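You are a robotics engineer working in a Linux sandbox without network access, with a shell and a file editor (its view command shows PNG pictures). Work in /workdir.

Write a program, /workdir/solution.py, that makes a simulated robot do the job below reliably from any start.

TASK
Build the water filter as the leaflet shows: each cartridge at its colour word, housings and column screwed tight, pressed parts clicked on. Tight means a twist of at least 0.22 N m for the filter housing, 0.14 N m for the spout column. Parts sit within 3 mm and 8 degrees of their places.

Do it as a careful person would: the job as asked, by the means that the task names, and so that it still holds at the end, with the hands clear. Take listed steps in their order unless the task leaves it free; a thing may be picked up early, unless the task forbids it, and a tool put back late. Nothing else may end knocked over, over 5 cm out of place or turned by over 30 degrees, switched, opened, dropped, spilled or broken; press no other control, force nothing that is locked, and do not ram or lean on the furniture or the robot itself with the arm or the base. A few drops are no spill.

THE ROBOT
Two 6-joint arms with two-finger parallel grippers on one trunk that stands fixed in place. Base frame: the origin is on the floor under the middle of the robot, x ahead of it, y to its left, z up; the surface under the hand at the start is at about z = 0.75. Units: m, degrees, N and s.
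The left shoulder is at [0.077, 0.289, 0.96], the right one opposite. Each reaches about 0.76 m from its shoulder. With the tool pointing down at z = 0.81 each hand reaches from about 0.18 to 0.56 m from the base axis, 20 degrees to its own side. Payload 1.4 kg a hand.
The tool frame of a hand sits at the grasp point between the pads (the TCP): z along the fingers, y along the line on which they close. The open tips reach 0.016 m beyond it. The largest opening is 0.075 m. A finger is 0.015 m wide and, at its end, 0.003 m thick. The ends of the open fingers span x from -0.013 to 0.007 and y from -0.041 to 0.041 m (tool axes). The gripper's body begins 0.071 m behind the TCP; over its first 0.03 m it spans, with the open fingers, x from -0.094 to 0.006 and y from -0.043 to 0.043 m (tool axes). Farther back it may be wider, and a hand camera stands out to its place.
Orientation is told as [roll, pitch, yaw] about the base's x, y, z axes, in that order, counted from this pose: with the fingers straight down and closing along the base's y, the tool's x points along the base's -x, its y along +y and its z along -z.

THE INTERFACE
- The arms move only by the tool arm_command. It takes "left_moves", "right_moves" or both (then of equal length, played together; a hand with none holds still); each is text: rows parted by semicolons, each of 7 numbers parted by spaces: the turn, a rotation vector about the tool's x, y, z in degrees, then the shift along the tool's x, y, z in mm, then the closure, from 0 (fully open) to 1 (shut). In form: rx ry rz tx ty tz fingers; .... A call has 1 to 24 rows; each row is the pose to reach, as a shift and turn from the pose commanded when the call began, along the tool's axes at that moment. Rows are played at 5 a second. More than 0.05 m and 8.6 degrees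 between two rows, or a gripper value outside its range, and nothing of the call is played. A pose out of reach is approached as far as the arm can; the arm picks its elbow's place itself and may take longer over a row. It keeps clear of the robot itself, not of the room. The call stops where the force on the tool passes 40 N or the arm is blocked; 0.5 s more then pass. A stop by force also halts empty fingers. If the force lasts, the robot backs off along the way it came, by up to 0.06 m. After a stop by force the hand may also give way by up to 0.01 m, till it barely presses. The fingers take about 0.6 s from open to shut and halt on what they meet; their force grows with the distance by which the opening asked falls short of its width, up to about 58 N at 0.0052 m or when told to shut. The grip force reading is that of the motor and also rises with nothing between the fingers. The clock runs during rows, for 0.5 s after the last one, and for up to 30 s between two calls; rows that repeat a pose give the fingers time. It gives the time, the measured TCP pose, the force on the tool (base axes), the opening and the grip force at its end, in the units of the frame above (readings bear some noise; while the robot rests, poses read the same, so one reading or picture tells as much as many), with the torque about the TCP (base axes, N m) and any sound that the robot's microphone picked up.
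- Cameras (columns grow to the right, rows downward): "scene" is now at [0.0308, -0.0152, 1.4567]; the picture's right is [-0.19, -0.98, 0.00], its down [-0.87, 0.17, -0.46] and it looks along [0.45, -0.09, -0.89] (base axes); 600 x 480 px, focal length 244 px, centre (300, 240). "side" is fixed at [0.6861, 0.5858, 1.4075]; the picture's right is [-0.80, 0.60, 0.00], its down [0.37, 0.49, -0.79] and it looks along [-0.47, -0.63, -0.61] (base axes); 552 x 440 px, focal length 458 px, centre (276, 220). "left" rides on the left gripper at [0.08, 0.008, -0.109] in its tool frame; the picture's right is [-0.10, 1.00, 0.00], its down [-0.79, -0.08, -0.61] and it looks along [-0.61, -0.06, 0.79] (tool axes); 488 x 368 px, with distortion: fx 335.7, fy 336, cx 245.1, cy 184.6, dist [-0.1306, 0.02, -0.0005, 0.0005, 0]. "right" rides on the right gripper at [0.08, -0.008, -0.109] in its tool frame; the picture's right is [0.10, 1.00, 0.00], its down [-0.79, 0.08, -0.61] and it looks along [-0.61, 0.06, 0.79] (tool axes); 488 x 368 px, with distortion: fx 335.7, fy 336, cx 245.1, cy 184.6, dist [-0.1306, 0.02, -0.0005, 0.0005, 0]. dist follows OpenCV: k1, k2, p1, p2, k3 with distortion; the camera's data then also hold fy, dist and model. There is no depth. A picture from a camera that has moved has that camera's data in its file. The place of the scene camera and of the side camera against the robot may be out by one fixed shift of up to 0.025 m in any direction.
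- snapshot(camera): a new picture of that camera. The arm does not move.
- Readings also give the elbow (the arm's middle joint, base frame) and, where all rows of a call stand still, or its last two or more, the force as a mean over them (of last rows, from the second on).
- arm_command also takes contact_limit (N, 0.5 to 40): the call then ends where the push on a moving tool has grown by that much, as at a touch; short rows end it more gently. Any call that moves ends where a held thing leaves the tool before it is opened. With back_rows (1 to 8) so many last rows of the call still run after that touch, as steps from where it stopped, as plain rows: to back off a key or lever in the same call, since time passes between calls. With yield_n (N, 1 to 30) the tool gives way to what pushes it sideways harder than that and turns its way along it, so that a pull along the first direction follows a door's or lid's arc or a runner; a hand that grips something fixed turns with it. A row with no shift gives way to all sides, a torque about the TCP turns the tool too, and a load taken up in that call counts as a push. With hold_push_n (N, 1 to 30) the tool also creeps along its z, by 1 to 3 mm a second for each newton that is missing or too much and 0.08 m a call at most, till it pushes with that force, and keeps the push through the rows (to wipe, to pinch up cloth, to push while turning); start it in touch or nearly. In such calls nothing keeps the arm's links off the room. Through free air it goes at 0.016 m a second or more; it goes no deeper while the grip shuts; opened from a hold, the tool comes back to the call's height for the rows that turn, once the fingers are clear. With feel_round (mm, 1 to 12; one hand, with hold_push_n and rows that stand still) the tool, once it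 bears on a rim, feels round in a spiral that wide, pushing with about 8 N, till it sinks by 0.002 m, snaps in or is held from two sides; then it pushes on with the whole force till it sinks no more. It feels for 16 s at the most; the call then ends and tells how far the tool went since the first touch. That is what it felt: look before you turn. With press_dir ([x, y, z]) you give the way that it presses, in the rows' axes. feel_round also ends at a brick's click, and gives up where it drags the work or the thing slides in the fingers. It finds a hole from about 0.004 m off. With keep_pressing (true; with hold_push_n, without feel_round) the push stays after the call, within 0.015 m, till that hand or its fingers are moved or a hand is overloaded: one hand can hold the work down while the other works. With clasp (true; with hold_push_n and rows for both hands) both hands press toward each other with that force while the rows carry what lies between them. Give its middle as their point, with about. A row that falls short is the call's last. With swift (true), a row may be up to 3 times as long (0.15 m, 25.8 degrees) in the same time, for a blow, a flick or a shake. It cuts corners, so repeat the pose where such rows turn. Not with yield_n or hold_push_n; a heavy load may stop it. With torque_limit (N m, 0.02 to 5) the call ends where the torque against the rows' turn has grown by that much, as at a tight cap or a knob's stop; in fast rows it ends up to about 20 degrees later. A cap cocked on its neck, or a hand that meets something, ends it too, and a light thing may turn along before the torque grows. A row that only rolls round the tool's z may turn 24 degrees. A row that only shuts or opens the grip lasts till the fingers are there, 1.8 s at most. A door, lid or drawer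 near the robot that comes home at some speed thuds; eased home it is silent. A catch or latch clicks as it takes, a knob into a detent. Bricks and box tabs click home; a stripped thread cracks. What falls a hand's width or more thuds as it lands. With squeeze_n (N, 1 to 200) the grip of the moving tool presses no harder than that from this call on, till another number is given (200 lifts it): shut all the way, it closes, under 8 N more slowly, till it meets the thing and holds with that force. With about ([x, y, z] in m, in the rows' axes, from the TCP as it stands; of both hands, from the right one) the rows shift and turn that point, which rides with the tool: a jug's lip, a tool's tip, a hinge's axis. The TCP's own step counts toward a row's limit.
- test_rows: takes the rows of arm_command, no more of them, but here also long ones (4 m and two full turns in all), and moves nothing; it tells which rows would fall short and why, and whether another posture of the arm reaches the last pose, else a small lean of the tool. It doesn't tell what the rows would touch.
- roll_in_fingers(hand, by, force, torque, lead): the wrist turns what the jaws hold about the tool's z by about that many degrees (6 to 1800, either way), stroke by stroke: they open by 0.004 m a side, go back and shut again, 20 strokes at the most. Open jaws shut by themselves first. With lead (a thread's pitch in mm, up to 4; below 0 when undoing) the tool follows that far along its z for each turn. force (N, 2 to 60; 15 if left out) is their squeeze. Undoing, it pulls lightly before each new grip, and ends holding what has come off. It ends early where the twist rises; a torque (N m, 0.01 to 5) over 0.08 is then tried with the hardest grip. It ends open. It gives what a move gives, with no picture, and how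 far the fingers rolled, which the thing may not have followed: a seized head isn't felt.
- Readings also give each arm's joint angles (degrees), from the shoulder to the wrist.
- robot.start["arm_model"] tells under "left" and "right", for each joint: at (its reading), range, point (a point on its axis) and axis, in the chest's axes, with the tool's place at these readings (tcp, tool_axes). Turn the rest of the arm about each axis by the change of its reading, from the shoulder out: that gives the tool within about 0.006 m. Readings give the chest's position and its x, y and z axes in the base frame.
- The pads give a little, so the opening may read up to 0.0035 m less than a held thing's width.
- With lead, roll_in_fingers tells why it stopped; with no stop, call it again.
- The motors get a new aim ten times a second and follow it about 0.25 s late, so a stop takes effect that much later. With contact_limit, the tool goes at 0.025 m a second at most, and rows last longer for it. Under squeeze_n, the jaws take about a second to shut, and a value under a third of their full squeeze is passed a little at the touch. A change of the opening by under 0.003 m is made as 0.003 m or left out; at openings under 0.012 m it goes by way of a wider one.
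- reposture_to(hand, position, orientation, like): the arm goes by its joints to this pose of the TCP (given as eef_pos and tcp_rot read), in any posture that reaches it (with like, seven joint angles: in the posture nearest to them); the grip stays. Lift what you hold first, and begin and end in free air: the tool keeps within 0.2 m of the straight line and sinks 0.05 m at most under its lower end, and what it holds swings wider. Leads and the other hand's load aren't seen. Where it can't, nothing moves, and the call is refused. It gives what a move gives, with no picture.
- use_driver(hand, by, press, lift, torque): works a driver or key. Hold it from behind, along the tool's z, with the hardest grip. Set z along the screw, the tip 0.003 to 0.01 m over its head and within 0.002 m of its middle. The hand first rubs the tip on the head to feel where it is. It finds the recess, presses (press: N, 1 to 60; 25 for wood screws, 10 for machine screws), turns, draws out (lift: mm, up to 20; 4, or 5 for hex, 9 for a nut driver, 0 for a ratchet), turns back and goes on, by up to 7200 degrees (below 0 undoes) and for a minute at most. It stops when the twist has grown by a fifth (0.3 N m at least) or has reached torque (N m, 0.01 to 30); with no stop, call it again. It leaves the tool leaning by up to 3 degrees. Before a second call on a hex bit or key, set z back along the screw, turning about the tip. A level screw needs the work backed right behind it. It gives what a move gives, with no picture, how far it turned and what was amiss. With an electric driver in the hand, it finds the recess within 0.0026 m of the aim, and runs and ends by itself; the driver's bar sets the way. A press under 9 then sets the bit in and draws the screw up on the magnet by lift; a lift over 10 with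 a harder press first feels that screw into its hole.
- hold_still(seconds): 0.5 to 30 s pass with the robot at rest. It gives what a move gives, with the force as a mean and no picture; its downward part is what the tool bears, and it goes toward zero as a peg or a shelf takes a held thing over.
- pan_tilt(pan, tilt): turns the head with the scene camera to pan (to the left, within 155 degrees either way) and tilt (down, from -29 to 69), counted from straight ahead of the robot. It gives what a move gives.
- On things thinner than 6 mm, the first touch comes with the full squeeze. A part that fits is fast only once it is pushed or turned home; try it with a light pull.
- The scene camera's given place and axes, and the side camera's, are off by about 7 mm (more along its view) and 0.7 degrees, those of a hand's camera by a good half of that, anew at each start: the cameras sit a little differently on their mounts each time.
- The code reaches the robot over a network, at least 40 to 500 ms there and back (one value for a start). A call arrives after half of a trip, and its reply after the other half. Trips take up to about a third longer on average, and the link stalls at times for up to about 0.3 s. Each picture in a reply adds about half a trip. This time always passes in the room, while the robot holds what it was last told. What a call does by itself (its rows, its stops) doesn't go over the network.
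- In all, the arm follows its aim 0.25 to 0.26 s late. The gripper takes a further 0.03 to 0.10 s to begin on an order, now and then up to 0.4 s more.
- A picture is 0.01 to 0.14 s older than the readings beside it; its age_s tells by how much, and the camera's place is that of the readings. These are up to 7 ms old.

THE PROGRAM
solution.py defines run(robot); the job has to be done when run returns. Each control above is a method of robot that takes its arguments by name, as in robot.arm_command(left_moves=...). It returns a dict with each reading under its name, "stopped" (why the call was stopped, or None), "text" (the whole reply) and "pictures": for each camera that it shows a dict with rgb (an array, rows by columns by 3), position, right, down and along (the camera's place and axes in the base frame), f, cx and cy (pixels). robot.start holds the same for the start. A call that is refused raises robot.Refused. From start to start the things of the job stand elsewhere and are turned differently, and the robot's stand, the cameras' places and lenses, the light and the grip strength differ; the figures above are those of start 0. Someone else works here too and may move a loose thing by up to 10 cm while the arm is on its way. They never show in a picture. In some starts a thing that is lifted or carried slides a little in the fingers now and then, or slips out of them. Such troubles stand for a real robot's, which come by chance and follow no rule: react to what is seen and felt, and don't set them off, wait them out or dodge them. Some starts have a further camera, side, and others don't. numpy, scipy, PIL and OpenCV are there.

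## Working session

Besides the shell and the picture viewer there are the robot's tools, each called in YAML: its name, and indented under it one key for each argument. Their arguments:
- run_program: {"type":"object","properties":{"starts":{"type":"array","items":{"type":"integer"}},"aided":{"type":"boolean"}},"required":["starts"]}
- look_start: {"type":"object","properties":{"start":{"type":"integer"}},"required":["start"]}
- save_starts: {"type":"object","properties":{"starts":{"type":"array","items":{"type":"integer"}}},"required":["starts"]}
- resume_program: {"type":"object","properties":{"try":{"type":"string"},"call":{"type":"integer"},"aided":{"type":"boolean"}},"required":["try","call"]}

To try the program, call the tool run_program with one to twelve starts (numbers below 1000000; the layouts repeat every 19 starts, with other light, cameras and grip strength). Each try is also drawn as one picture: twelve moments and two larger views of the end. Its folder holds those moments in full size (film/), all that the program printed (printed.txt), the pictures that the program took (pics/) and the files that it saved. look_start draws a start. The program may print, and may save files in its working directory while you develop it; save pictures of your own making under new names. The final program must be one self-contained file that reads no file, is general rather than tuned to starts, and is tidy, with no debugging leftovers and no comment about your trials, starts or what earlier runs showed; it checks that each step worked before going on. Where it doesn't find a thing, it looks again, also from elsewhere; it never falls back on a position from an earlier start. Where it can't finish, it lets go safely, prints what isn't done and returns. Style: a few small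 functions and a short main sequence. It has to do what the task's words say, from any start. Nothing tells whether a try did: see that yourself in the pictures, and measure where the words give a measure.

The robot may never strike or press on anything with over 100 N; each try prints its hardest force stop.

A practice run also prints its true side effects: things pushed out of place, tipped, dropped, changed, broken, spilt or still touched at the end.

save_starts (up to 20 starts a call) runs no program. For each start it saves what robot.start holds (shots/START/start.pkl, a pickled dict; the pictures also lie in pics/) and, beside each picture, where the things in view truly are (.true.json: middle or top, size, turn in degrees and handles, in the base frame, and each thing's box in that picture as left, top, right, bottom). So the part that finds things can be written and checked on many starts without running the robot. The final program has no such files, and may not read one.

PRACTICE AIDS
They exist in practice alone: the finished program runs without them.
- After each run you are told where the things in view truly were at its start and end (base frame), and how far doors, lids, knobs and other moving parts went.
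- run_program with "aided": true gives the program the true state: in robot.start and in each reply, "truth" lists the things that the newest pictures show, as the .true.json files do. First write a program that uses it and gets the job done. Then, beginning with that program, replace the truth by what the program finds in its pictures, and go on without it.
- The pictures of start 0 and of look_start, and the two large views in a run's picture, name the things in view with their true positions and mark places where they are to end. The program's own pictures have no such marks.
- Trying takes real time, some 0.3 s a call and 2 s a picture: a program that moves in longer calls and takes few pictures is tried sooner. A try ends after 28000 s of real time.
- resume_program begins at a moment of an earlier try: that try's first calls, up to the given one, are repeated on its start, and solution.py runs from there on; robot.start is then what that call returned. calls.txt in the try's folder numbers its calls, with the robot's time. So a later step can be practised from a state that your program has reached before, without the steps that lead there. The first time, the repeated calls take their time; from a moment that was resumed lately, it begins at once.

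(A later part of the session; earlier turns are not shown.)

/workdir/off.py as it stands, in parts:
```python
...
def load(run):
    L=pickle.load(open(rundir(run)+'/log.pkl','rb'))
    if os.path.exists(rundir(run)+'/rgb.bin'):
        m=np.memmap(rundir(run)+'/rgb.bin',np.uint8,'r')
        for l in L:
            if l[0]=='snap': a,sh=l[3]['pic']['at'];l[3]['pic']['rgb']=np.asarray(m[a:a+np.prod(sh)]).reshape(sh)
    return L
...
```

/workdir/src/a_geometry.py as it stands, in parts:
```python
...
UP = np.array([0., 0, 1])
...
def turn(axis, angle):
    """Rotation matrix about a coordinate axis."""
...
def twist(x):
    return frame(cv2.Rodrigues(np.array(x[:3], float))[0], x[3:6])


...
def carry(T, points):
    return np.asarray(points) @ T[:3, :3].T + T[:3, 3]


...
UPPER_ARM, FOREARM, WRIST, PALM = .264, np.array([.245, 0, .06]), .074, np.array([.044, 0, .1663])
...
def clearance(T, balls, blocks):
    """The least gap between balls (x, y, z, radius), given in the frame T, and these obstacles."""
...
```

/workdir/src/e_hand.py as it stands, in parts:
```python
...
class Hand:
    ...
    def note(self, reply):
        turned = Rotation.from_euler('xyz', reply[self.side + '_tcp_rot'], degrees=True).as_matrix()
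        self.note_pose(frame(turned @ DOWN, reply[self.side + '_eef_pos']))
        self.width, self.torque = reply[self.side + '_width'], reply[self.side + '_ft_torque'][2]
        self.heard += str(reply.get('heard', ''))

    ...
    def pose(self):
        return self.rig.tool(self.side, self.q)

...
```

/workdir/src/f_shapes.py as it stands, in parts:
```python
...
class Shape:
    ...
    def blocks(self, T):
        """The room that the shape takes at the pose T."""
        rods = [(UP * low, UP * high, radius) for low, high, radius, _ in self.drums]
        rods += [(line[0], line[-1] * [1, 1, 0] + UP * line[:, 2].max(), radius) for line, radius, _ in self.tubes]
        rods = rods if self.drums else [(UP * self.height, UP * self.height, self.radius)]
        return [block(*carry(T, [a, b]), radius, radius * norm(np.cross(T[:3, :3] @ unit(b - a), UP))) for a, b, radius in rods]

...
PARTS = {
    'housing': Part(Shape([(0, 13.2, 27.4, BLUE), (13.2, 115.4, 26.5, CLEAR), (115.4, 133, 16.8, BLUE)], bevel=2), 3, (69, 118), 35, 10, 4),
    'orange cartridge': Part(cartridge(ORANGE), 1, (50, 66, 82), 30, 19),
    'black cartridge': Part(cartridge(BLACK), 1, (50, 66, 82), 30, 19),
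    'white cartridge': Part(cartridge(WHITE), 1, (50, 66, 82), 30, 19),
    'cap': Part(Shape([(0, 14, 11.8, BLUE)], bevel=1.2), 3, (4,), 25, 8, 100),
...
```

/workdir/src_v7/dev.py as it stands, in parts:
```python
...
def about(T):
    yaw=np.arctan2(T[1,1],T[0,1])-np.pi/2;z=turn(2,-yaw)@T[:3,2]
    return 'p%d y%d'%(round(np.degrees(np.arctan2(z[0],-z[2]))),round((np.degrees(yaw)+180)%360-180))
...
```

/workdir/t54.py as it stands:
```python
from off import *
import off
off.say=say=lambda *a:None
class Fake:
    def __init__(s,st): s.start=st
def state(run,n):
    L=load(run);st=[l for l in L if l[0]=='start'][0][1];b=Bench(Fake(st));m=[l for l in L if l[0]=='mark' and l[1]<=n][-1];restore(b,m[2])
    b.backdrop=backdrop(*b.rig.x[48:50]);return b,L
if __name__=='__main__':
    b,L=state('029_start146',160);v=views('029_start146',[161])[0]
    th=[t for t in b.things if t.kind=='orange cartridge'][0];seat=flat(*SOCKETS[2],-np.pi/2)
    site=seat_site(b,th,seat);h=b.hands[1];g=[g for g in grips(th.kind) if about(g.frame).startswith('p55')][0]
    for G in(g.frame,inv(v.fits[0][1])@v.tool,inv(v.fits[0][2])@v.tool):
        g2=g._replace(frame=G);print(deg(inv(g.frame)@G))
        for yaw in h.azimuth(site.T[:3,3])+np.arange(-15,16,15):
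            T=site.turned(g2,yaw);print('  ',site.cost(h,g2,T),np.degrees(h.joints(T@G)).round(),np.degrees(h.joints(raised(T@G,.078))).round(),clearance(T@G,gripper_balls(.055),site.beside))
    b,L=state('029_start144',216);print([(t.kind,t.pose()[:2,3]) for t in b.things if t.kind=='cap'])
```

run_program:
  starts: [152,155,156,160,161,164,166,168]
  aided: true

```text
start 152: the program ran to its end; ended at 922 s after 378 calls; force stops 0; side effects: none; picture: runs/030_start152/film.png
truly, at the start (base frame, m): filter base middle [0.35, -0.09, 0.776], turned -90.0 degrees; housing seal middle [0.384, -0.273, 0.76], turned 130.0 degrees; sediment cartridge middle [0.3, 0.205, 0.808], turned -90.0 degrees; cartridge cap middle [0.205, 0.295, 0.761], turned -90.0 degrees; housing seal middle [0.411, -0.383, 0.763], turned -91.0 degrees; carbon cartridge middle [0.3, 0.115, 0.808], turned -90.0 degrees; cartridge cap middle [0.205, 0.205, 0.761], turned -90.0 degrees; housing seal middle [0.384, -0.475, 0.762], turned -113.0 degrees; mineral cartridge middle [0.3, 0.295, 0.808], turned -90.0 degrees; cartridge cap middle [0.205, 0.115, 0.761], turned -90.0 degrees; inlet strainer middle [0.213, -0.28, 0.764], turned -91.0 degrees; flow limiter middle [0.308, -0.281, 0.764], turned -91.0 degrees; filter housing middle [0.425, 0.299, 0.82], turned -16.0 degrees; filter housing middle [0.519, 0.199, 0.816], turned 158.0 degrees; filter housing middle [0.4, 0.115, 0.82], turned -90.0 degrees; inlet elbow middle [0.22, -0.345, 0.772], turned -91.0 degrees
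truly, at the end (base frame, m): filter base middle [0.35, -0.09, 0.776], turned -90.0 degrees; housing seal middle [0.384, -0.273, 0.76], turned 130.0 degrees; sediment cartridge middle [0.3, 0.205, 0.808], turned -90.0 degrees; cartridge cap middle [0.205, 0.295, 0.761], turned -90.0 degrees; housing seal middle [0.411, -0.383, 0.763], turned -91.0 degrees; carbon cartridge middle [0.3, 0.115, 0.808], turned -90.0 degrees; cartridge cap middle [0.205, 0.205, 0.761], turned -90.0 degrees; housing seal middle [0.384, -0.475, 0.762], turned -113.0 degrees; mineral cartridge middle [0.373, -0.172, 0.834], turned 135.0 degrees; cartridge cap middle [0.205, 0.115, 0.761], turned -90.0 degrees; inlet strainer middle [0.309, -0.049, 0.79], turned -96.0 degrees; flow limiter middle [0.308, -0.283, 0.76], turned 8.0 degrees; filter housing middle [0.425, 0.299, 0.82], turned -16.0 degrees; filter housing middle [0.373, -0.172, 0.86], turned 165.0 degrees; filter housing middle [0.532, 0.106, 0.777], turned -17.0 degrees; inlet elbow middle [0.22, -0.345, 0.772], turned -91.0 degrees
Stopped: stopped in row 11 (right hand): the arm was blocked (forearm on something outside); the commanded pose is now the measured one. Not mounted: limiter, column

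start 155: the program ran to its end; ended at 1058 s after 459 calls; force stops 0; side effects: none; picture: runs/030_start155/film.png
truly, at the start (base frame, m): filter base middle [0.45, -0.09, 0.776], turned -90.0 degrees; housing seal middle [0.505, -0.295, 0.763], turned -90.0 degrees; sediment cartridge middle [0.4, 0.254, 0.808], turned 175.0 degrees; cartridge cap middle [0.328, 0.313, 0.761], turned -94.0 degrees; housing seal middle [0.505, -0.385, 0.763], turned -90.0 degrees; carbon cartridge middle [0.41, 0.126, 0.808], turned -94.0 degrees; cartridge cap middle [0.322, 0.223, 0.761], turned -94.0 degrees; housing seal middle [0.518, -0.474, 0.763], turned -113.0 degrees; mineral cartridge middle [0.423, 0.306, 0.808], turned -94.0 degrees; cartridge cap middle [0.315, 0.133, 0.761], turned -94.0 degrees; inlet strainer middle [0.305, -0.285, 0.764], turned -90.0 degrees; flow limiter middle [0.4, -0.285, 0.764], turned -90.0 degrees; filter housing middle [0.523, 0.299, 0.82], turned -94.0 degrees; filter housing middle [0.516, 0.209, 0.82], turned -94.0 degrees; filter housing middle [0.51, 0.119, 0.82], turned -94.0 degrees; inlet elbow middle [0.313, -0.35, 0.772], turned -90.0 degrees
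truly, at the end (base frame, m): filter base middle [0.45, -0.09, 0.776], turned -90.0 degrees; housing seal middle [0.505, -0.295, 0.763], turned -90.0 degrees; sediment cartridge middle [0.4, 0.254, 0.808], turned 175.0 degrees; cartridge cap middle [0.328, 0.313, 0.761], turned -94.0 degrees; housing seal middle [0.505, -0.385, 0.763], turned -90.0 degrees; carbon cartridge middle [0.41, 0.126, 0.808], turned -94.0 degrees; cartridge cap middle [0.322, 0.223, 0.761], turned -94.0 degrees; housing seal middle [0.518, -0.474, 0.763], turned -113.0 degrees; mineral cartridge middle [0.472, -0.172, 0.834], turned -31.0 degrees; cartridge cap middle [0.315, 0.133, 0.761], turned -94.0 degrees; inlet strainer middle [0.41, -0.05, 0.79], turned 84.0 degrees; flow limiter middle [0.409, -0.13, 0.79], turned -43.0 degrees; filter housing middle [0.523, 0.299, 0.82], turned -94.0 degrees; filter housing middle [0.473, -0.172, 0.86], turned -161.0 degrees; filter housing middle [0.295, -0.126, 0.777], turned -46.0 degrees; inlet elbow middle [0.313, -0.35, 0.772], turned -90.0 degrees

start 156: the program ran to its end; ended at 804 s after 373 calls; force stops 0; side effects: none; picture: runs/030_start156/film.png
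truly, at the start (base frame, m): filter base middle [0.45, -0.04, 0.776], turned -90.0 degrees; housing seal middle [0.505, -0.245, 0.763], turned -90.0 degrees; sediment cartridge middle [0.39, 0.289, 0.808], turned -13.0 degrees; cartridge cap middle [0.305, 0.345, 0.761], turned -90.0 degrees; housing seal middle [0.505, -0.335, 0.763], turned -90.0 degrees; carbon cartridge middle [0.4, 0.165, 0.808], turned -90.0 degrees; cartridge cap middle [0.305, 0.255, 0.761], turned -90.0 degrees; housing seal middle [0.505, -0.425, 0.763], turned -90.0 degrees; mineral cartridge middle [0.4, 0.345, 0.808], turned -90.0 degrees; cartridge cap middle [0.305, 0.165, 0.761], turned -90.0 degrees; inlet strainer middle [0.305, -0.235, 0.764], turned -90.0 degrees; flow limiter middle [0.4, -0.235, 0.764], turned -90.0 degrees; filter housing middle [0.623, 0.341, 0.816], turned 94.0 degrees; filter housing middle [0.5, 0.255, 0.82], turned -90.0 degrees; filter housing middle [0.5, 0.165, 0.82], turned -90.0 degrees; inlet elbow middle [0.313, -0.3, 0.772], turned -90.0 degrees
truly, at the end (base frame, m): filter base middle [0.45, -0.04, 0.776], turned -90.0 degrees; housing seal middle [0.505, -0.245, 0.763], turned -90.0 degrees; sediment cartridge middle [0.39, 0.289, 0.808], turned -13.0 degrees; cartridge cap middle [0.305, 0.345, 0.761], turned -90.0 degrees; housing seal middle [0.505, -0.335, 0.763], turned -90.0 degrees; carbon cartridge middle [0.4, 0.165, 0.808], turned -90.0 degrees; cartridge cap middle [0.305, 0.255, 0.761], turned -90.0 degrees; housing seal middle [0.505, -0.425, 0.763], turned -90.0 degrees; mineral cartridge middle [0.473, -0.122, 0.834], turned -101.0 degrees; cartridge cap middle [0.305, 0.165, 0.761], turned -90.0 degrees; inlet strainer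 middle [0.409, 0.001, 0.79], turned 1.0 degrees; flow limiter middle [0.409, -0.081, 0.79], turned -135.0 degrees; filter housing middle [0.623, 0.341, 0.816], turned 94.0 degrees; filter housing middle [0.473, -0.122, 0.86], turned -160.0 degrees; filter housing middle [0.556, -0.06, 0.777], turned 13.0 degrees; inlet elbow middle [0.313, -0.3, 0.772], turned -90.0 degrees

start 160: the program ran to its end; ended at 885 s after 426 calls; force stops 0; side effects: none; picture: runs/030_start160/film.png
truly, at the start (base frame, m): filter base middle [0.511, -0.094, 0.776], turned -87.0 degrees; housing seal middle [0.589, -0.303, 0.764], turned 47.0 degrees; sediment cartridge middle [0.417, 0.236, 0.808], turned 179.0 degrees; cartridge cap middle [0.355, 0.295, 0.761], turned -90.0 degrees; housing seal middle [0.555, -0.385, 0.763], turned -90.0 degrees; carbon cartridge middle [0.45, 0.115, 0.808], turned -90.0 degrees; cartridge cap middle [0.355, 0.205, 0.761], turned -90.0 degrees; housing seal middle [0.572, -0.488, 0.76], turned -30.0 degrees; mineral cartridge middle [0.45, 0.295, 0.808], turned -90.0 degrees; cartridge cap middle [0.355, 0.115, 0.761], turned -90.0 degrees; inlet strainer middle [0.355, -0.285, 0.764], turned -90.0 degrees; flow limiter middle [0.45, -0.285, 0.764], turned -90.0 degrees; filter housing middle [0.529, 0.266, 0.82], turned 20.0 degrees; filter housing middle [0.675, 0.263, 0.816], turned 15.0 degrees; filter housing middle [0.55, 0.115, 0.82], turned -90.0 degrees; inlet elbow middle [0.363, -0.35, 0.772], turned -90.0 degrees
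truly, at the end (base frame, m): filter base middle [0.51, -0.095, 0.776], turned -87.0 degrees; housing seal middle [0.589, -0.303, 0.764], turned 47.0 degrees; sediment cartridge middle [0.417, 0.236, 0.808], turned 179.0 degrees; cartridge cap middle [0.355, 0.295, 0.761], turned -90.0 degrees; housing seal middle [0.555, -0.385, 0.763], turned -90.0 degrees; carbon cartridge middle [0.45, 0.115, 0.808], turned -90.0 degrees; cartridge cap middle [0.355, 0.205, 0.761], turned -90.0 degrees; housing seal middle [0.572, -0.488, 0.76], turned -30.0 degrees; mineral cartridge middle [0.538, -0.176, 0.834], turned -150.0 degrees; cartridge cap middle [0.355, 0.115, 0.761], turned -90.0 degrees; inlet strainer middle [0.468, -0.056, 0.79], turned 86.0 degrees; flow limiter middle [0.472, -0.137, 0.79], turned -109.0 degrees; filter housing middle [0.537, -0.175, 0.86], turned -39.0 degrees; filter housing middle [0.675, 0.263, 0.816], turned 15.0 degrees; filter housing middle [0.789, 0.17, 0.777], turned -148.0 degrees; inlet elbow middle [0.363, -0.35, 0.772], turned -90.0 degrees

start 161: the program ran to its end; ended at 562 s after 232 calls; force stops 0; side effects: none; picture: runs/030_start161/film.png
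truly, at the start (base frame, m): filter base middle [0.5, 0.01, 0.776], turned -90.0 degrees; housing seal middle [0.509, -0.184, 0.76], turned -116.0 degrees; sediment cartridge middle [0.442, 0.338, 0.808], turned 11.0 degrees; cartridge cap middle [0.355, 0.395, 0.761], turned -90.0 degrees; housing seal middle [0.555, -0.285, 0.763], turned -90.0 degrees; carbon cartridge middle [0.45, 0.215, 0.808], turned -90.0 degrees; cartridge cap middle [0.355, 0.305, 0.761], turned -90.0 degrees; housing seal middle [0.583, -0.379, 0.764], turned 36.0 degrees; mineral cartridge middle [0.45, 0.395, 0.808], turned -90.0 degrees; cartridge cap middle [0.355, 0.215, 0.761], turned -90.0 degrees; inlet strainer middle [0.355, -0.185, 0.764], turned -90.0 degrees; flow limiter middle [0.45, -0.185, 0.764], turned -90.0 degrees; filter housing middle [0.703, 0.366, 0.816], turned 115.0 degrees; filter housing middle [0.55, 0.305, 0.82], turned -90.0 degrees; filter housing middle [0.55, 0.215, 0.82], turned -90.0 degrees; inlet elbow middle [0.363, -0.25, 0.772], turned -90.0 degrees
truly, at the end (base frame, m): filter base middle [0.5, 0.01, 0.776], turned -90.0 degrees; housing seal middle [0.509, -0.184, 0.76], turned -116.0 degrees; sediment cartridge middle [0.442, 0.338, 0.808], turned 11.0 degrees; cartridge cap middle [0.355, 0.395, 0.761], turned -90.0 degrees; housing seal middle [0.555, -0.285, 0.763], turned -90.0 degrees; carbon cartridge middle [0.45, 0.215, 0.808], turned -90.0 degrees; cartridge cap middle [0.355, 0.305, 0.761], turned -90.0 degrees; housing seal middle [0.583, -0.379, 0.764], turned 36.0 degrees; mineral cartridge middle [0.539, 0.348, 0.773], turned 108.0 degrees; cartridge cap middle [0.355, 0.215, 0.761], turned -90.0 degrees; inlet strainer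 middle [0.355, -0.185, 0.764], turned -90.0 degrees; flow limiter middle [0.45, -0.185, 0.764], turned -90.0 degrees; filter housing middle [0.703, 0.366, 0.816], turned 115.0 degrees; filter housing middle [0.55, 0.304, 0.82], turned -90.0 degrees; filter housing middle [0.55, 0.215, 0.82], turned -90.0 degrees; inlet elbow middle [0.363, -0.25, 0.772], turned -90.0 degrees
Stopped: no hand can get at the orange cartridge. Not mounted: orange cartridge, housing, strainer, limiter, column

start 164: the program ran to its end; ended at 943 s after 432 calls; force stops 0; side effects: none; picture: runs/030_start164/film.png
truly, at the start (base frame, m): filter base middle [0.455, -0.044, 0.776], turned -90.0 degrees; housing seal middle [0.461, -0.219, 0.761], turned 163.0 degrees; sediment cartridge middle [0.424, 0.25, 0.808], turned -90.0 degrees; cartridge cap middle [0.329, 0.34, 0.761], turned -90.0 degrees; housing seal middle [0.521, -0.334, 0.763], turned 119.0 degrees; carbon cartridge middle [0.425, 0.16, 0.808], turned -90.0 degrees; cartridge cap middle [0.329, 0.25, 0.761], turned -90.0 degrees; housing seal middle [0.48, -0.428, 0.762], turned -9.0 degrees; mineral cartridge middle [0.424, 0.34, 0.808], turned -90.0 degrees; cartridge cap middle [0.33, 0.16, 0.761], turned -90.0 degrees; inlet strainer middle [0.305, -0.235, 0.764], turned -90.0 degrees; flow limiter middle [0.4, -0.235, 0.764], turned -90.0 degrees; filter housing middle [0.461, 0.484, 0.816], turned 84.0 degrees; filter housing middle [0.524, 0.251, 0.82], turned -90.0 degrees; filter housing middle [0.525, 0.161, 0.82], turned -90.0 degrees; inlet elbow middle [0.313, -0.3, 0.772], turned -90.0 degrees
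truly, at the end (base frame, m): filter base middle [0.455, -0.044, 0.776], turned -90.0 degrees; housing seal middle [0.461, -0.219, 0.761], turned 163.0 degrees; sediment cartridge middle [0.486, 0.294, 0.773], turned -45.0 degrees; cartridge cap middle [0.329, 0.34, 0.761], turned -90.0 degrees; housing seal middle [0.521, -0.334, 0.763], turned 119.0 degrees; carbon cartridge middle [0.425, 0.16, 0.808], turned -90.0 degrees; cartridge cap middle [0.319, 0.252, 0.761], turned -90.0 degrees; housing seal middle [0.48, -0.428, 0.762], turned -9.0 degrees; mineral cartridge middle [0.477, -0.126, 0.834], turned 47.0 degrees; cartridge cap middle [0.33, 0.16, 0.761], turned -90.0 degrees; inlet strainer middle [0.414, -0.003, 0.79], turned -97.0 degrees; flow limiter middle [0.413, -0.084, 0.79], turned 24.0 degrees; filter housing middle [0.461, 0.484, 0.816], turned 84.0 degrees; filter housing middle [0.478, -0.126, 0.86], turned -161.0 degrees; filter housing middle [0.311, -0.008, 0.777], turned 107.0 degrees; inlet elbow middle [0.313, -0.3, 0.772], turned -90.0 degrees

start 166: the program ran to its end; ended at 1086 s after 513 calls; force stops 0; side effects: none; picture: runs/030_start166/film.png
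truly, at the start (base frame, m): filter base middle [0.5, -0.04, 0.776], turned -90.0 degrees; housing seal middle [0.619, -0.135, 0.752], turned 66.0 degrees; sediment cartridge middle [0.45, 0.255, 0.808], turned -90.0 degrees; cartridge cap middle [0.355, 0.345, 0.761], turned -90.0 degrees; housing seal middle [0.566, -0.281, 0.76], turned 86.0 degrees; carbon cartridge middle [0.45, 0.165, 0.808], turned -90.0 degrees; cartridge cap middle [0.355, 0.255, 0.761], turned -90.0 degrees; housing seal middle [0.534, -0.444, 0.76], turned 17.0 degrees; mineral cartridge middle [0.45, 0.345, 0.808], turned -90.0 degrees; cartridge cap middle [0.355, 0.165, 0.761], turned -90.0 degrees; inlet strainer middle [0.355, -0.235, 0.764], turned -90.0 degrees; flow limiter middle [0.45, -0.235, 0.764], turned -90.0 degrees; filter housing middle [0.544, 0.462, 0.816], turned -4.0 degrees; filter housing middle [0.55, 0.255, 0.82], turned -90.0 degrees; filter housing middle [0.55, 0.165, 0.82], turned -90.0 degrees; inlet elbow middle [0.363, -0.3, 0.772], turned -90.0 degrees
truly, at the end (base frame, m): filter base middle [0.5, -0.04, 0.776], turned -90.0 degrees; housing seal middle [0.619, -0.135, 0.752], turned 66.0 degrees; sediment cartridge middle [0.45, 0.255, 0.808], turned -90.0 degrees; cartridge cap middle [0.355, 0.345, 0.761], turned -90.0 degrees; housing seal middle [0.575, -0.283, 0.76], turned 75.0 degrees; carbon cartridge middle [0.45, 0.165, 0.808], turned -90.0 degrees; cartridge cap middle [0.355, 0.255, 0.761], turned -90.0 degrees; housing seal middle [0.535, -0.444, 0.76], turned 17.0 degrees; mineral cartridge middle [0.523, -0.123, 0.834], turned -35.0 degrees; cartridge cap middle [0.355, 0.165, 0.761], turned -90.0 degrees; inlet strainer middle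 [0.459, 0.0, 0.79], turned 110.0 degrees; flow limiter middle [0.459, -0.082, 0.79], turned 154.0 degrees; filter housing middle [0.544, 0.462, 0.816], turned -4.0 degrees; filter housing middle [0.523, -0.122, 0.86], turned -142.0 degrees; filter housing middle [0.737, 0.212, 0.777], turned 55.0 degrees; inlet elbow middle [0.364, -0.299, 0.772], turned -90.0 degrees

start 168: the program ran to its end; ended at 1030 s after 412 calls; force stops 0; side effects: none; picture: runs/030_start168/film.png
truly, at the start (base frame, m): filter base middle [0.462, -0.044, 0.776], turned -88.0 degrees; housing seal middle [0.505, -0.245, 0.763], turned -90.0 degrees; sediment cartridge middle [0.393, 0.251, 0.808], turned -2.0 degrees; cartridge cap middle [0.3, 0.159, 0.761], turned -2.0 degrees; housing seal middle [0.495, -0.332, 0.763], turned 86.0 degrees; carbon cartridge middle [0.483, 0.248, 0.808], turned -2.0 degrees; cartridge cap middle [0.39, 0.156, 0.761], turned -2.0 degrees; housing seal middle [0.474, -0.431, 0.761], turned -176.0 degrees; mineral cartridge middle [0.303, 0.254, 0.808], turned -2.0 degrees; cartridge cap middle [0.48, 0.153, 0.761], turned -2.0 degrees; inlet strainer middle [0.305, -0.235, 0.764], turned -90.0 degrees; flow limiter middle [0.4, -0.235, 0.764], turned -90.0 degrees; filter housing middle [0.307, 0.354, 0.82], turned -2.0 degrees; filter housing middle [0.625, 0.292, 0.816], turned 99.0 degrees; filter housing middle [0.487, 0.348, 0.82], turned -2.0 degrees; inlet elbow middle [0.313, -0.3, 0.772], turned -90.0 degrees
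truly, at the end (base frame, m): filter base middle [0.462, -0.044, 0.776], turned -88.0 degrees; housing seal middle [0.505, -0.245, 0.763], turned -90.0 degrees; sediment cartridge middle [0.393, 0.251, 0.808], turned -2.0 degrees; cartridge cap middle [0.3, 0.159, 0.761], turned -2.0 degrees; housing seal middle [0.495, -0.332, 0.763], turned 86.0 degrees; carbon cartridge middle [0.483, 0.248, 0.808], turned -2.0 degrees; cartridge cap middle [0.39, 0.156, 0.761], turned -2.0 degrees; housing seal middle [0.474, -0.431, 0.761], turned -176.0 degrees; mineral cartridge middle [0.487, -0.125, 0.834], turned -166.0 degrees; cartridge cap middle [0.48, 0.153, 0.761], turned -2.0 degrees; inlet strainer middle [0.419, -0.003, 0.79], turned 163.0 degrees; flow limiter middle [0.423, -0.086, 0.79], turned -76.0 degrees; filter housing middle [0.307, 0.354, 0.82], turned -2.0 degrees; filter housing middle [0.647, 0.121, 0.777], turned -3.0 degrees; filter housing middle [0.487, -0.125, 0.86], turned -83.0 degrees; inlet elbow middle [0.313, -0.3, 0.772], turned -90.0 degrees
```

```bash
cd /workdir; for s in 152 155 156 160 161 164 166 168; do echo "== $s"; awk '/^MARK/{f=1} f' runs/030_start$s/dev.txt | grep -E 'DROP|plan|found|MISSING|MISHAP|NOT THERE|Traceback|ROUTE|END|stopped' | grep -v 'on purpose' | cut -c1-105 | sed 's/  */ /g; s/cartridge/c/; s/ level / l/; s/\. / /g' | awk '/DROP/{printf "\n"} {printf "%s |", $0}'; echo; done
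```

```text
== 152
 plan orange c [298 287 754.] 1.4 left direct p34 y-48 p34 y-57 l50 |
DROP orange c [283.5 366.1 753.7] 26 | found orange c 0.37 [280 363 808.] 0  | plan orange c [280 363 754.] 1.4 left direct p34 y61 p34 y-57 l50 | plan housing [399 106 754.] 0.4 right direct p27 y50 p27 y51 l69 |
DROP housing [438.3 143.3 753.7] 276 | found housing 0.31 [527 99 781.] -104 LYING | plan housing [516 194 754.] 1.6 left direct p41 y-13 p41 y-42 l69 | plan strainer [ 216 -290 754.] 1.0 right direct p0 y49 p0 y44 l10 |
DROP strainer [ 255.7 -252.4 753.7] 282 | found strainer 0.32 [ 265 -269 760.] -65 LYING | plan strainer [ 261 -260 760.] 34.6 right RELAY p20 y-65 p20 y65 l2 | plan strainer [394 103 762.] 13.6 left RELAY p-27 y65 p49 y-63 l2 | plan strainer [297 285 755.] 0.2 left direct p10 y11 p10 y-55 l10 | plan limiter [ 312 -290 754.] 4.4 right direct p-10 y17 p-10 y78 l10 |
DROP limiter [ 323.3 -272.1 753.7] 253 | found limiter 0.40 [ 315 -286 760.] 65 LYING | plan limiter [ 311 -295 760.] 35.5 right RELAY p10 y65 p10 y98 l2 | plan limiter [ 310 -300 760.] 14.7 right RELAY p34 y-82 p-42 y140 l2 | MISHAP the fingers missed the limiter | plan limiter [ 308 -302 760.] 14.5 right RELAY p33 y-83 p-42 y140 l2 | #338 846s stopped in row 13 (right hand): the arm was blocked (forearm on something outside); the co  | MISHAP stopped in row 13 (right hand): the arm was blocked (forearm on something outside); the commande | plan limiter [ 310 -303 762.] 15.3 right RELAY p35 y-80 p-42 y140 l2 | #348 866s stopped in row 10 (right hand): the arm was blocked (forearm on something outside); the co  | MISHAP stopped in row 10 (right hand): the arm was blocked (forearm on something outside); the commande | plan limiter [ 313 -302 761.] 16.9 right RELAY p35 y-81 p-42 y140 l2 | #360 889s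 stopped in row 12 (right hand): the arm was blocked (forearm on something outside); the co  | MISHAP stopped in row 12 (right hand): the arm was blocked (forearm on something outside); the commande | plan limiter [ 308 -304 760.] 16.4 right RELAY p35 y-81 p-42 y140 l2 | #370 908s stopped in row 11 (right hand): the arm was blocked (forearm on something outside); the co  | MISHAP stopped in row 11 (right hand): the arm was blocked (forearm on something outside); the commande |END 378 t=922 cpu 159 rss 265 |
== 155
 plan orange c [420 310 754.] 4.4 left direct p48 y-73 p48 y-49 l50 |
DROP orange c [402.3 326.4 753.7] 61 | found orange c 0.24 [498 351 773.] 57 LYING | plan orange c [469 305 773.] 10.9 left RELAY p-21 y57 p74 y-41 l54 | plan orange c [410 1 780.] 0.0 right direct p20 y41 p20 y18 l50 | plan housing [507 124 754.] 1.7 right direct p41 y43 p41 y33 l69 |
DROP housing [334.6 -88 753.7] 252 | found housing 0.38 [ 287 -125 781.] -136 LYING | plan housing [510 214 754.] 4.0 left direct p55 y4 p55 y-34 l69 | plan strainer [ 300 -280 754.] 0.2 right direct p10 y5 p10 y36 l10 |
DROP strainer [ 441.8 -325.6 753.7] 287 | found strainer 0.34 [ 439 -341 760.] 98 LYING | plan strainer [ 440 -351 760.] 10.4 right RELAY p-20 y98 p56 y11 l2 | plan strainer [408 4 780.] 0.0 left direct p20 y-40 p20 y-45 l10 | plan limiter [ 396 -284 754.] 2.0 right direct p0 y18 p0 y86 l10 |
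DROP limiter [ 364.4 -233.7 753.7] 218 | found limiter 0.43 [ 332 -199 760.] 33 LYING | plan limiter [ 324 -205 760.] 34.2 right RELAY p10 y33 p10 y-98 l2 | NOT THERE | found limiter 0.31 [ 279 -216 760.] -164 LYING | plan limiter [ 289 -213 760.] 34.7 right RELAY p-10 y16 p-10 y49 l2 | plan limiter [ 306 -275 758.] 9.4 right RELAY p34 y49 p-42 y131 l2 | plan limiter [406 1 780.] 1.3 left direct p41 y-41 p41 y-51 l10 | plan column [ 372 -322 754.] 1.7 right direct p41 y-4 p41 y41 l34 |
DROP column [ 391.6 -311.2 753.7] 71 | found column 0.44 [ 393 -310 790.] 0  | plan column [ 393 -310 754.] 1.7 right direct p41 y-2 p41 y41 l34 |END 459 t=1058 cpu 153 rss 273 |
== 156
 plan orange c [399 346 754.] 2.2 left direct p34 y-52 p34 y-46 l50 |
DROP orange c [351.2 441.8 753.7] 22 | found orange c 0.31 [391 444 773.] 19 LYING | plan orange c [340 427 773.] 6.7 left RELAY p-10 y19 p76 y-21 l54 | plan orange c [413 45 780.] 0.0 right direct p20 y44 p20 y23 l50 | plan housing [501 163 754.] 2.6 right direct p48 y46 p48 y38 l69 |
DROP housing [565.4 11 753.7] 300 | found housing 0.26 [554 -63 781.] -78 LYING | plan housing [501 256 754.] 2.7 left direct p48 y9 p48 y-16 l69 | plan strainer [ 304 -236 754.] 0.1 right direct p20 y30 p20 y41 l10 |
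DROP strainer [ 304.4 -259.6 753.7] 108 | found strainer 0.31 [ 297 -248 760.] -65 LYING | plan strainer [ 293 -239 760.] 32.8 left RELAY p34 y-65 p34 y-98 l2 | plan strainer [ 306 -225 760.] 12.8 right RELAY p41 y82 p-35 y0 l2 | plan strainer [ 305 -236 753.] 0.1 right direct p20 y30 p20 y41 l10 | plan limiter [ 399 -236 754.] 1.3 left direct p41 y-58 p41 y-48 l10 |
DROP limiter [338.6 -92.6 753.7] 218 | found limiter 0.42 [324 -90 763.] 0  | plan limiter [324 -90 754.] 1.0 left direct p34 y-56 p34 y-33 l10 | plan column [ 438 -320 754.] 2.0 right direct p41 y-3 p41 y32 l34 |
DROP column [ 376.1 -335.7 753.7] 326 | found column 0.47 [ 373 -334 790.] 0  | plan column [ 373 -334 754.] 2.0 right direct p41 y-6 p41 y32 l34 |END 373 t=804 cpu 150 rss 272 |
== 160
 plan orange c [450 293 754.] 3.9 left direct p55 y-31 p55 y-45 l50 |
DROP orange c [486.5 156.4 753.7] 208 | found orange c 0.43 [489 161 808.] 0  | plan orange c [489 161 754.] 5.0 left direct p55 y-33 p55 y-45 l66 | plan housing [552 115 754.] 4.1 right direct p55 y25 p55 y44 l69 |
DROP housing [577.5 116.2 753.7] 299 | found housing 0.26 [772 163 781.] -57 LYING | plan housing [532 262 754.] 6.8 left direct p62 y-5 p62 y-30 l69 | plan strainer [ 357 -290 754.] 0.0 right direct p20 y2 p20 y30 l10 |
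DROP strainer [ 383.1 -312 753.7] 110 | found strainer 0.38 [ 384 -300 760.] -65 LYING | plan strainer [ 380 -291 760.] 33.3 right RELAY p-10 y115 p-10 y16 l2 | NOT THERE | found strainer 0.31 [ 329 -274 760.] -33 LYING | plan strainer [ 321 -269 760.] 8.6 right RELAY p-20 y-33 p56 y35 l2 | plan strainer [470 -8 780.] 0.0 right direct p20 y35 p20 y30 l10 | plan limiter [ 453 -290 754.] 1.6 right direct p0 y2 p0 y96 l10 |
DROP limiter [ 491.7 -275.8 753.7] 183 | found limiter 0.46 [ 474 -277 760.] 0 LYING | plan limiter [ 464 -277 760.] 34.0 right RELAY p0 y0 p0 y-98 l2 | plan limiter [ 364 -280 758.] 15.7 right RELAY p41 y82 p-35 y77 l2 | plan limiter [ 364 -290 752.] 1.6 right direct p0 y2 p0 y96 l10 | plan column [ 462 -370 754.] 1.7 right direct p41 y-10 p41 y36 l34 |
DROP column [ 419.8 -329.5 753.7] 14 | found column 0.37 [ 468 -354 769.] 9 LYING | plan column [ 433 -359 769.] 34.1 right RELAY p0 y9 p0 y92 l33 | plan column [ 463 -408 768.] 11.0 right RELAY p-31 y92 p55 y-13 l33 | MISHAP the fingers missed the column | plan column [ 462 -410 766.] 12.5 right RELAY p-28 y95 p59 y32 l33 | plan column [ 370 -288 752.] 1.7 right direct p41 y2 p41 y36 l34 |END 426 t=885 cpu 168 rss 268 |
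== 161
 plan orange c [453 397 754.] 3.2 left direct p41 y-61 p41 y-39 l50 |
DROP orange c [448.2 398.7 753.7] 24 | found orange c 0.23 [543 350 773.] 19 LYING | MISHAP no hand can get at the orange c | found orange c 0.27 [539 352 773.] 19 LYING | MISHAP no hand can get at the orange c | MISSING orange c | found orange c 0.13 [478 337 773.] 0 LYING | MISHAP no hand can get at the orange c | found orange c 0.15 [494 204 808.] 0  | plan orange c [494 204 754.] 5.4 left direct p41 y-12 p41 y-39 l82 | MISHAP the fingers missed the orange c | found orange c 0.14 [509 338 773.] 19 LYING | MISHAP no hand can get at the orange c |END 232 t=562 cpu 235 rss 270 |
== 164
 plan orange c [426 340 754.] 1.3 left direct p41 y6 p41 y-46 l50 |
DROP orange c [407.5 208.1 753.7] 73 | found orange c 0.33 [360 255 773.] 82 LYING | plan orange c [353 201 773.] 12.7 left RELAY p-32 y82 p63 y-36 l54 | plan orange c [421 39 780.] 0.0 right direct p20 y43 p20 y22 l50 | plan housing [526 160 754.] 2.7 left direct p48 y-2 p48 y-31 l69 |
DROP housing [344.5 57.2 753.7] 161 | found housing 0.37 [308 -9 781.] -162 LYING | plan housing [526 250 754.] 2.6 left direct p48 y-6 p48 y-31 l69 | plan strainer [ 306 -239 754.] 1.5 right direct p0 y14 p0 y-20 l10 |
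DROP strainer [ 314.2 -191.6 753.7] 268 | found strainer 0.36 [ 309 -215 760.] 98 LYING | plan strainer [ 311 -225 760.] 10.5 right RELAY p-31 y98 p45 y44 l2 | plan strainer [ 310 -236 753.] 1.5 right direct p0 y14 p0 y-20 l10 | plan limiter [ 402 -239 754.] 1.4 right direct p0 y10 p0 y91 l10 |
DROP limiter [ 398 -207.9 753.7] 268 | found limiter 0.38 [ 392 -222 760.] -98 LYING | plan limiter [ 394 -212 760.] 32.2 right RELAY p20 y82 p20 y16 l2 | plan limiter [ 410 -233 759.] 9.3 right RELAY p48 y16 p-28 y74 l2 | plan limiter [ 306 -239 753.] 1.1 left direct p34 y-65 p34 y-33 l10 | plan column [ 420 -290 754.] 2.1 right direct p41 y2 p41 y31 l34 |
DROP column [ 299.7 -130.9 753.7] 280 | found column 0.28 [ 331 -167 769.] -83 LYING | plan column [ 326 -131 769.] 10.9 right RELAY p42 y97 p-45 y89 l33 | plan column [ 308 -237 753.] 1.6 left direct p41 y-65 p41 y-32 l34 |END 432 t=943 cpu 155 rss 264 |
== 166
 plan orange c [450 350 754.] 2.3 left direct p48 y7 p48 y-42 l50 |
DROP orange c [391.7 199.7 753.7] 158 | found orange c 0.28 [336 240 773.] 133 LYING | plan orange c [372 201 773.] 26.1 left RELAY p35 y-47 p-52 y97 l54 | plan orange c [447 348 756.] 2.3 left direct p48 y7 p48 y-42 l50 | plan housing [550 166 754.] 4.0 left direct p55 y0 p55 y-12 l69 |
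DROP housing [619.4 160.7 753.7] 300 | found housing 0.33 [734 214 781.] -37 LYING | plan housing [550 256 754.] 3.8 left direct p55 y-5 p55 y-12 l69 | plan strainer [ 354 -236 754.] 0.0 right direct p20 y12 p20 y37 l10 |
DROP strainer [ 378.3 -255.9 753.7] 120 | found strainer 0.34 [ 374 -246 760.] 131 LYING | plan strainer [ 380 -253 760.] 7.9 left RELAY p41 y-49 p-35 y97 l2 | plan strainer [447 347 756.] 0.0 left direct p20 y7 p20 y-37 l10 | plan limiter [ 450 -236 754.] 1.3 right direct p0 y9 p0 y89 l10 |
DROP limiter [ 434.9 -227.5 753.7] 253 | found limiter 0.45 [ 431 -238 760.] 65 LYING | plan limiter [ 427 -247 760.] 33.1 right RELAY p0 y65 p0 y98 l2 | plan limiter [ 356 -245 759.] 9.3 left RELAY p41 y-82 p-35 y97 l2 | plan limiter [449 348 756.] 1.3 left direct p41 y7 p41 y-44 l10 | plan column [ 490 -304 754.] 2.0 right direct p41 y-1 p41 y29 l34 |
DROP column [ 533.7 -196.4 753.7] 232 | found column 0.30 [ 534 -243 769.] -92 LYING | plan column [ 535 -207 769.] 29.0 right RELAY p-21 y-92 p66 y41 l33 | plan column [ 538 -210 769.] 12.8 right RELAY p50 y82 p-45 y87 l33 | MISHAP the fingers missed the column | plan column [ 534 -203 771.] 13.3 right RELAY p57 y84 p-45 y87 l33 | MISHAP the fingers missed the column | plan column [ 540 -206 771.] 10.4 right RELAY p-27 y-97 p66 y41 l33 | plan column [ 545 -194 778.] 11.6 right RELAY p48 y88 p-45 y87 l33 | plan column [ 360 -235 753.] 1.6 left direct p41 y-61 p41 y-14 l34 | plan column [ 363 -223 753.] 1.6 left direct p41 y-60 p41 y-14 l34 |END 513 t=1086 cpu 163 rss 272 |
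== 168
 plan orange c [304 262 754.] 2.9 left direct p41 y51 p41 y-45 l50 |
DROP orange c [358.6 90.3 753.7] 168 | found orange c 0.36 [351 92 808.] 0  | plan orange c [351 92 754.] 0.0 right direct p20 y53 p20 y23 l50 | plan housing [621 296 754.] 3.5 left direct p48 y45 p48 y-30 l69 |
DROP housing [649.9 203.8 753.7] 251 | found housing 0.42 [645 126 781.] -94 LYING | plan housing [486 352 754.] 2.8 left direct p48 y22 p48 y-30 l69 | plan strainer [ 304 -230 754.] 0.1 right direct p20 y31 p20 y40 l10 |
DROP strainer [ 287 -242.7 753.7] 117 | found strainer 0.33 [ 278 -232 760.] -65 LYING | plan strainer [ 274 -223 760.] 32.7 right RELAY p10 y115 p10 y49 l2 | plan strainer [359 98 759.] 10.9 left RELAY p-31 y-131 p45 y51 l2 | plan strainer [302 263 755.] 0.4 left direct p20 y-54 p20 y-40 l10 | plan limiter [ 399 -232 754.] 1.3 left direct p41 y-57 p41 y-47 l10 |
DROP limiter [ 375.6 -163.9 753.7] 220 | found limiter 0.37 [ 353 -116 760.] 0 LYING | plan limiter [ 343 -116 760.] 32.1 right RELAY p10 y0 p10 y98 l2 | plan limiter [354 82 759.] 10.5 left RELAY p48 y-82 p-28 y-69 l2 | plan limiter [301 262 755.] 2.3 left direct p34 y51 p34 y-32 l10 | plan column [ 390 -287 754.] 2.0 right direct p41 y2 p41 y31 l34 |
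DROP column [ 395.1 -276.4 753.7] 4 | found column 0.47 [ 396 -275 790.] 0  | plan column [ 396 -275 754.] 2.0 right direct p41 y4 p41 y31 l34 |END 412 t=1030 cpu 147 rss 273 |
```

```bash
cd /workdir && for s in 166 160 152; do echo "== $s"; grep -B5 'fingers missed' runs/030_start$s/dev.txt | cut -c1-140; done; echo; grep -h -A4 'RELAY' runs/030_*/dev.txt | grep -E 'at grasp|width' | cut -c1-60 | paste - - | head -50; python3 off.py 030_start152 330-338 3 .8
```

```text
== 166
  plan column [ 538. -210.  769.] 12.8 right RELAY p50 y82 p-45 y87 level 33
    #393 fit column  q 0.35 seen 1.00 [-2.7  0.4  0. ] [-4.1  7.2  1.8] z 770.7
    #396 fit column  q 0.24 seen 0.88 [ 4.3 -0.4  0. ] [5.3 1.9 0.8] z 771.5
   at grasp [  1.   -0.5  -1.3  -2.7 -11.2  -0.7]
   width 46.4 of 29.6
  MISHAP the fingers missed the column
  plan column [ 534. -203.  771.] 13.3 right RELAY p57 y84 p-45 y87 level 33
    #405 fit column  q 0.34 seen 1.00 [ 1.7 -0.9  0. ] [ 6.3 -3.6  0.7] z 771.5
    #408 fit column  q 0.16 seen 0.73 [-1.4  2.2 -0. ] [-2.3  1.9  0.4] z 771.8
   at grasp [  1.7  -0.9  -1.3  -0.9 -13.5  -0.5]
   width 46.4 of 29.6
  MISHAP the fingers missed the column
== 160
    #380 fit column  q 0.54 seen 0.67 [-2.6 -1.1 -0. ] [ 1.6  1.5 -1.4] z 766.1
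   #381 813s   {'the right forearm leant on something, up to 10 N': ''}
   at grasp [  5.6   3.    2.7  20.4 -26.1 -19.1]
   width 47.0 of 29.6
   #382 814s   {'the right forearm leant on something, up to 7 N': ''}
  MISHAP the fingers missed the column
== 152
   at grasp [ -7.1   1.7   4.4  -1.1  35.2 -15.4]
   width 29.8 of 12.4
   #326 823s   {'the right forearm leant on something, up to 20 N': ''}
   #327 824s   {'the right forearm leant on something, up to 5 N': ''}
   #328 826s   {'the right forearm leant on something, up to 5 N': ''}
  MISHAP the fingers missed the limiter

   at grasp [-1.3 -1.3 -4.5  0.8  0.9 -0.1]	   width 11.5 of 13.0
   at grasp [-0.3  0.6 -0.1 -0.2  0.5  3. ]	   width 37.2 of 38.2
   at grasp [-0.3 -0.1  0.3 -0.8  2.9 -0.6]	   width 12.0 of 13.0
   at grasp [ 0.1  2.1 -0.1  0.3 -0.9 -0.1]	   width 37.4 of 38.2
   at grasp [ 0.4  0.2  0.3  0.8 -2.4 -0.1]	   width 11.8 of 13.0
   at grasp [ 0.2 -0.1 -0.1 -1.4 -0.2 -0.1]	   width 11.5 of 13.0
   at grasp [-0.6  0.4  2.   1.9 -0.4 -2.2]	   width 11.9 of 13.0
   at grasp [ 0.1 -1.4  1.1  2.6 -0.9  0.8]	   width 11.9 of 12.4
   at grasp [-0.  -0.   0.4  0.4  0.7  2. ]	   width 11.6 of 12.4
   at grasp [ 0.1  1.8  0.8  1.9 -1.1 -2. ]	   width 29.0 of 29.6
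   at grasp [-0.4  0.7 -0.3  2.6 -0.1 -2.4]	   width 29.0 of 29.6
   at grasp [ 0.7  0.3  0.4  2.2 -1.4 -1.9]	   width 37.2 of 38.2
   at grasp [-0.3  0.3  0.1  1.6  1.4 -0.2]	   width 11.8 of 13.0
   at grasp [-0.3 -3.1 -0.6  0.6  1.9  0.7]	   width 11.7 of 12.4
   at grasp [ 0.  -0.2  0.3 -0.7  2.4  1.3]	   width 28.8 of 29.6
   at grasp [ 0.3 -0.1 -0.1 -1.8 -0.4 -1.2]	   width 37.4 of 38.2
   at grasp [ 0.4 -0.5  0.3  1.4 -0.7 -1.6]	   width 11.5 of 13.0
   at grasp [-0.3 -1.7 -1.2  0.7  1.8  0.2]	   width 11.9 of 12.4
   at grasp [-0.5 -2.8 -0.6 -1.1 -0.5  3.2]	   width 11.5 of 12.4
   at grasp [  1.   -0.5  -1.3  -2.7 -11.2  -0.7]	   width 46.4 of 29.6
   at grasp [  1.7  -0.9  -1.3  -0.9 -13.5  -0.5]	   width 46.4 of 29.6
   at grasp [-0.1 -0.3  0.4  0.6  0.1  0.2]	   width 29.2 of 29.6
   at grasp [-0.3 -1.  -0.8 -0.3 -1.9 -0. ]	   width 11.8 of 13.0
   at grasp [ 0.2 -0.  -0.1  0.  -1.3 -0.3]	   width 12.0 of 13.0
   at grasp [ 0.1 -0.2  0.3  0.4 -0.   0.6]	   width 11.6 of 12.4
[334, 337]
```

View /workdir/runs/030_start152/film.png

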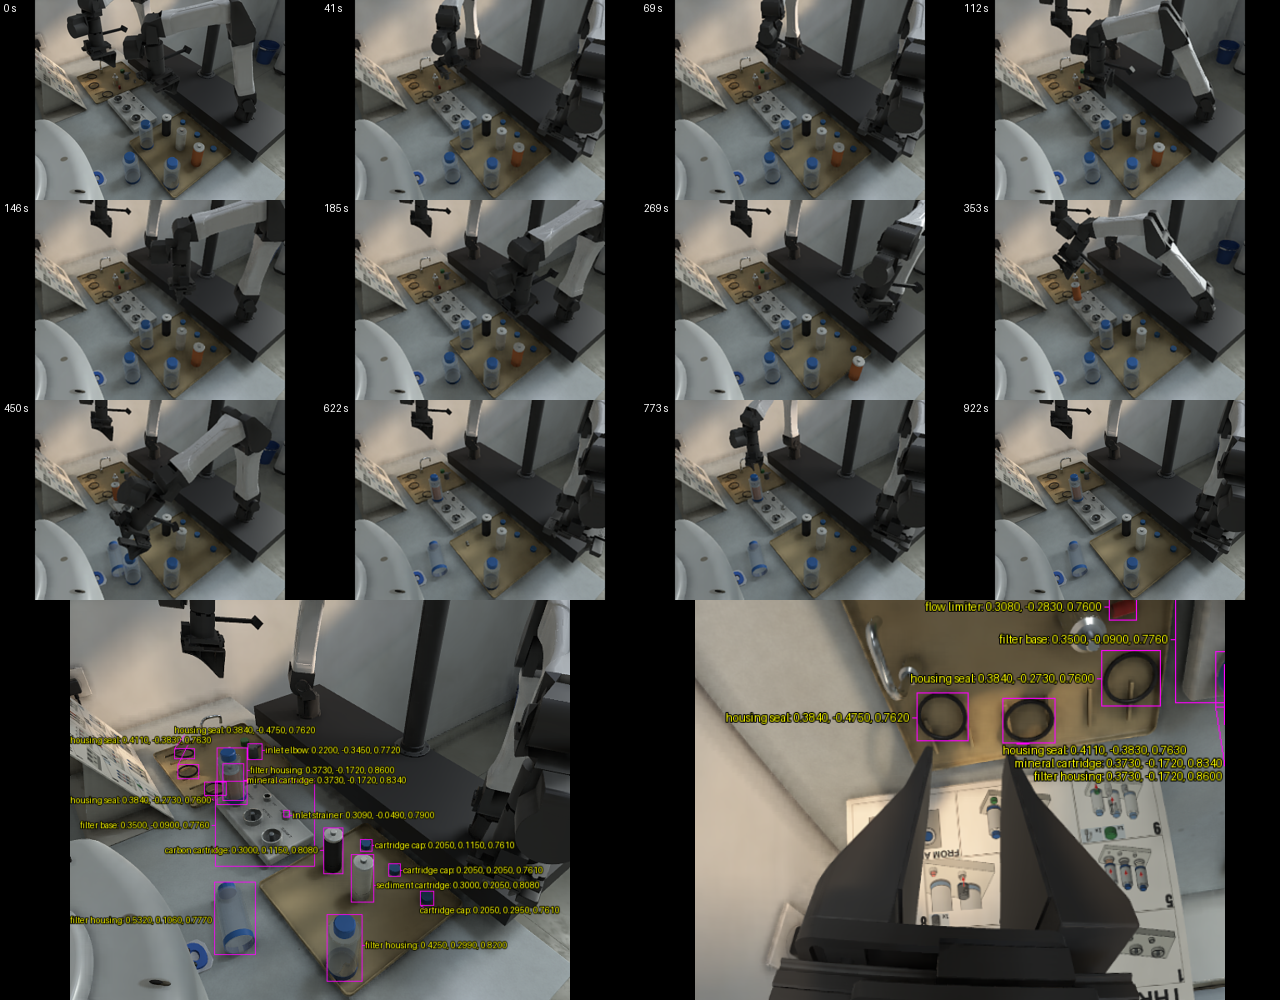

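```bash
cd /workdir && cat > t59.py <<'EOF'
from t54 import *
def chain(h,q):
    q=q+h.rig.x[h.rig.ARM[h.side]][:6];root=h.root@twist(h.rig.x[h.rig.ARM[h.side]][6:12]);sw=turn(2,q[0])
    elbow=sw@([.02,0,0]+turn(1,q[1])[:,2]*UPPER_ARM);pitch=elbow+sw@turn(1,q[1]+q[2])@FOREARM;wr=pitch+(sw@turn(1,q[1]+q[2]+q[3]))[:,0]*WRIST
    return carry(root,[elbow,pitch,wr]),root[:3,:3]@sw@turn(1,q[1]+q[2]+q[3])
for run in sorted(glob.glob('runs/0[23]*')):
    run=run[5:]
    try: txt=open(f'runs/{run}/dev.txt').read()
    except: continue
    if 'leant' not in txt and 'forearm on' not in txt: continue
    L=load(run);k=0
    for l in L:
        if l[0]=='call' and any('leant' in key for key in l[4]) and k<2:
            k+=1;key=[key for key in l[4] if 'leant' in key][0];side='left' if 'left' in key else 'right'
            b,_=state(run,l[1]);h=[h for h in b.hands if h.side==side][0];h.note(l[4]);P,R=chain(h,h.q)
            sn=[m for m in L if m[0]=='snap' and m[1]<l[1]][-1][3]['things']
            near=[]
            for kind,T,m in sn:
                bl=PARTS[kind].shape.blocks(T);near.append((round(1000*min(clearance(np.eye(4),np.r_[p,0][None],bl) for p in np.r_[np.linspace(P[0],P[1],9),np.linspace(P[1],P[2],4)])),kind,(R.T@(T[:3,3]+UP*PARTS[kind].shape.height-P[2])*1000).round()))
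            print(run,l[1],key,about(h.pose()),np.degrees(h.q).round(),(P[1:]*1000).round().tolist(),sorted(near,key=lambda o:o[0])[0],'back',round(1000*clearance(np.eye(4),np.r_[P[2],0][None],b.backdrop)))
EOF
python3 t59.py
```

```text
025_start100 863 the right forearm leant on something, up to 9 N p-20 y-62 [ 18.  61. -36.  68.  19.  77.] [[540.0, -157.0, 1042.0], [536.0, -160.0, 968.0]] (156, 'housing', array([ 51., 166., -20.])) back 90
025_start100 865 the right forearm leant on something, up to 6 N p-27 y-62 [ 17.  69. -49.  78.  26.  74.] [[562.0, -164.0, 1024.0], [551.0, -168.0, 951.0]] (161, 'knob', array([129., 110., -13.])) back 75
029_start137 655 the right forearm leant on something, up to 4 N p41 y-67 [ 22.  32.  26.  31. -39.  87.] [[372.0, -173.0, 1007.0], [374.0, -173.0, 933.0]] (89, 'housing', array([ 18.,  14., 108.])) back 248
030_start152 322 the right forearm leant on something, up to 8 N p33 y-82 [ 18.  18.  43.  34. -33. 101.] [[311.0, -227.0, 1028.0], [309.0, -229.0, 954.0]] (71, 'housing', array([25., 27., 79.])) back 242
030_start152 323 the right forearm leant on something, up to 20 N p33 y-82 [ 17.  19.  44.  29. -33. 101.] [[309.0, -229.0, 1020.0], [310.0, -229.0, 946.0]] (66, 'housing', array([21., 28., 76.])) back 235
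030_start155 311 the right forearm leant on something, up to 7 N p-12 y13 [18. 27. 32. 39.  3.  9.] [[373.0, -192.0, 1011.0], [358.0, -198.0, 938.0]] (93, 'housing', array([-12.,  -8., 114.])) back 266
030_start155 312 the right forearm leant on something, up to 13 N p-13 y13 [18. 28. 33. 37.  4.  9.] [[372.0, -192.0, 1004.0], [357.0, -198.0, 931.0]] (92, 'housing', array([-19.,  -9., 113.])) back 262
030_start160 378 the right forearm leant on something, up to 7 N p-31 y92 [  9.  47.   3.  44. -32. -83.] [[462.0, -240.0, 994.0], [462.0, -241.0, 920.0]] (74, 'housing', array([-6., 48., 87.])) back 224
030_start160 379 the right forearm leant on something, up to 12 N p-33 y92 [  9.  47.   2.  42. -33. -83.] [[463.0, -240.0, 991.0], [464.0, -240.0, 917.0]] (71, 'housing', array([-8., 47., 85.])) back 220
```

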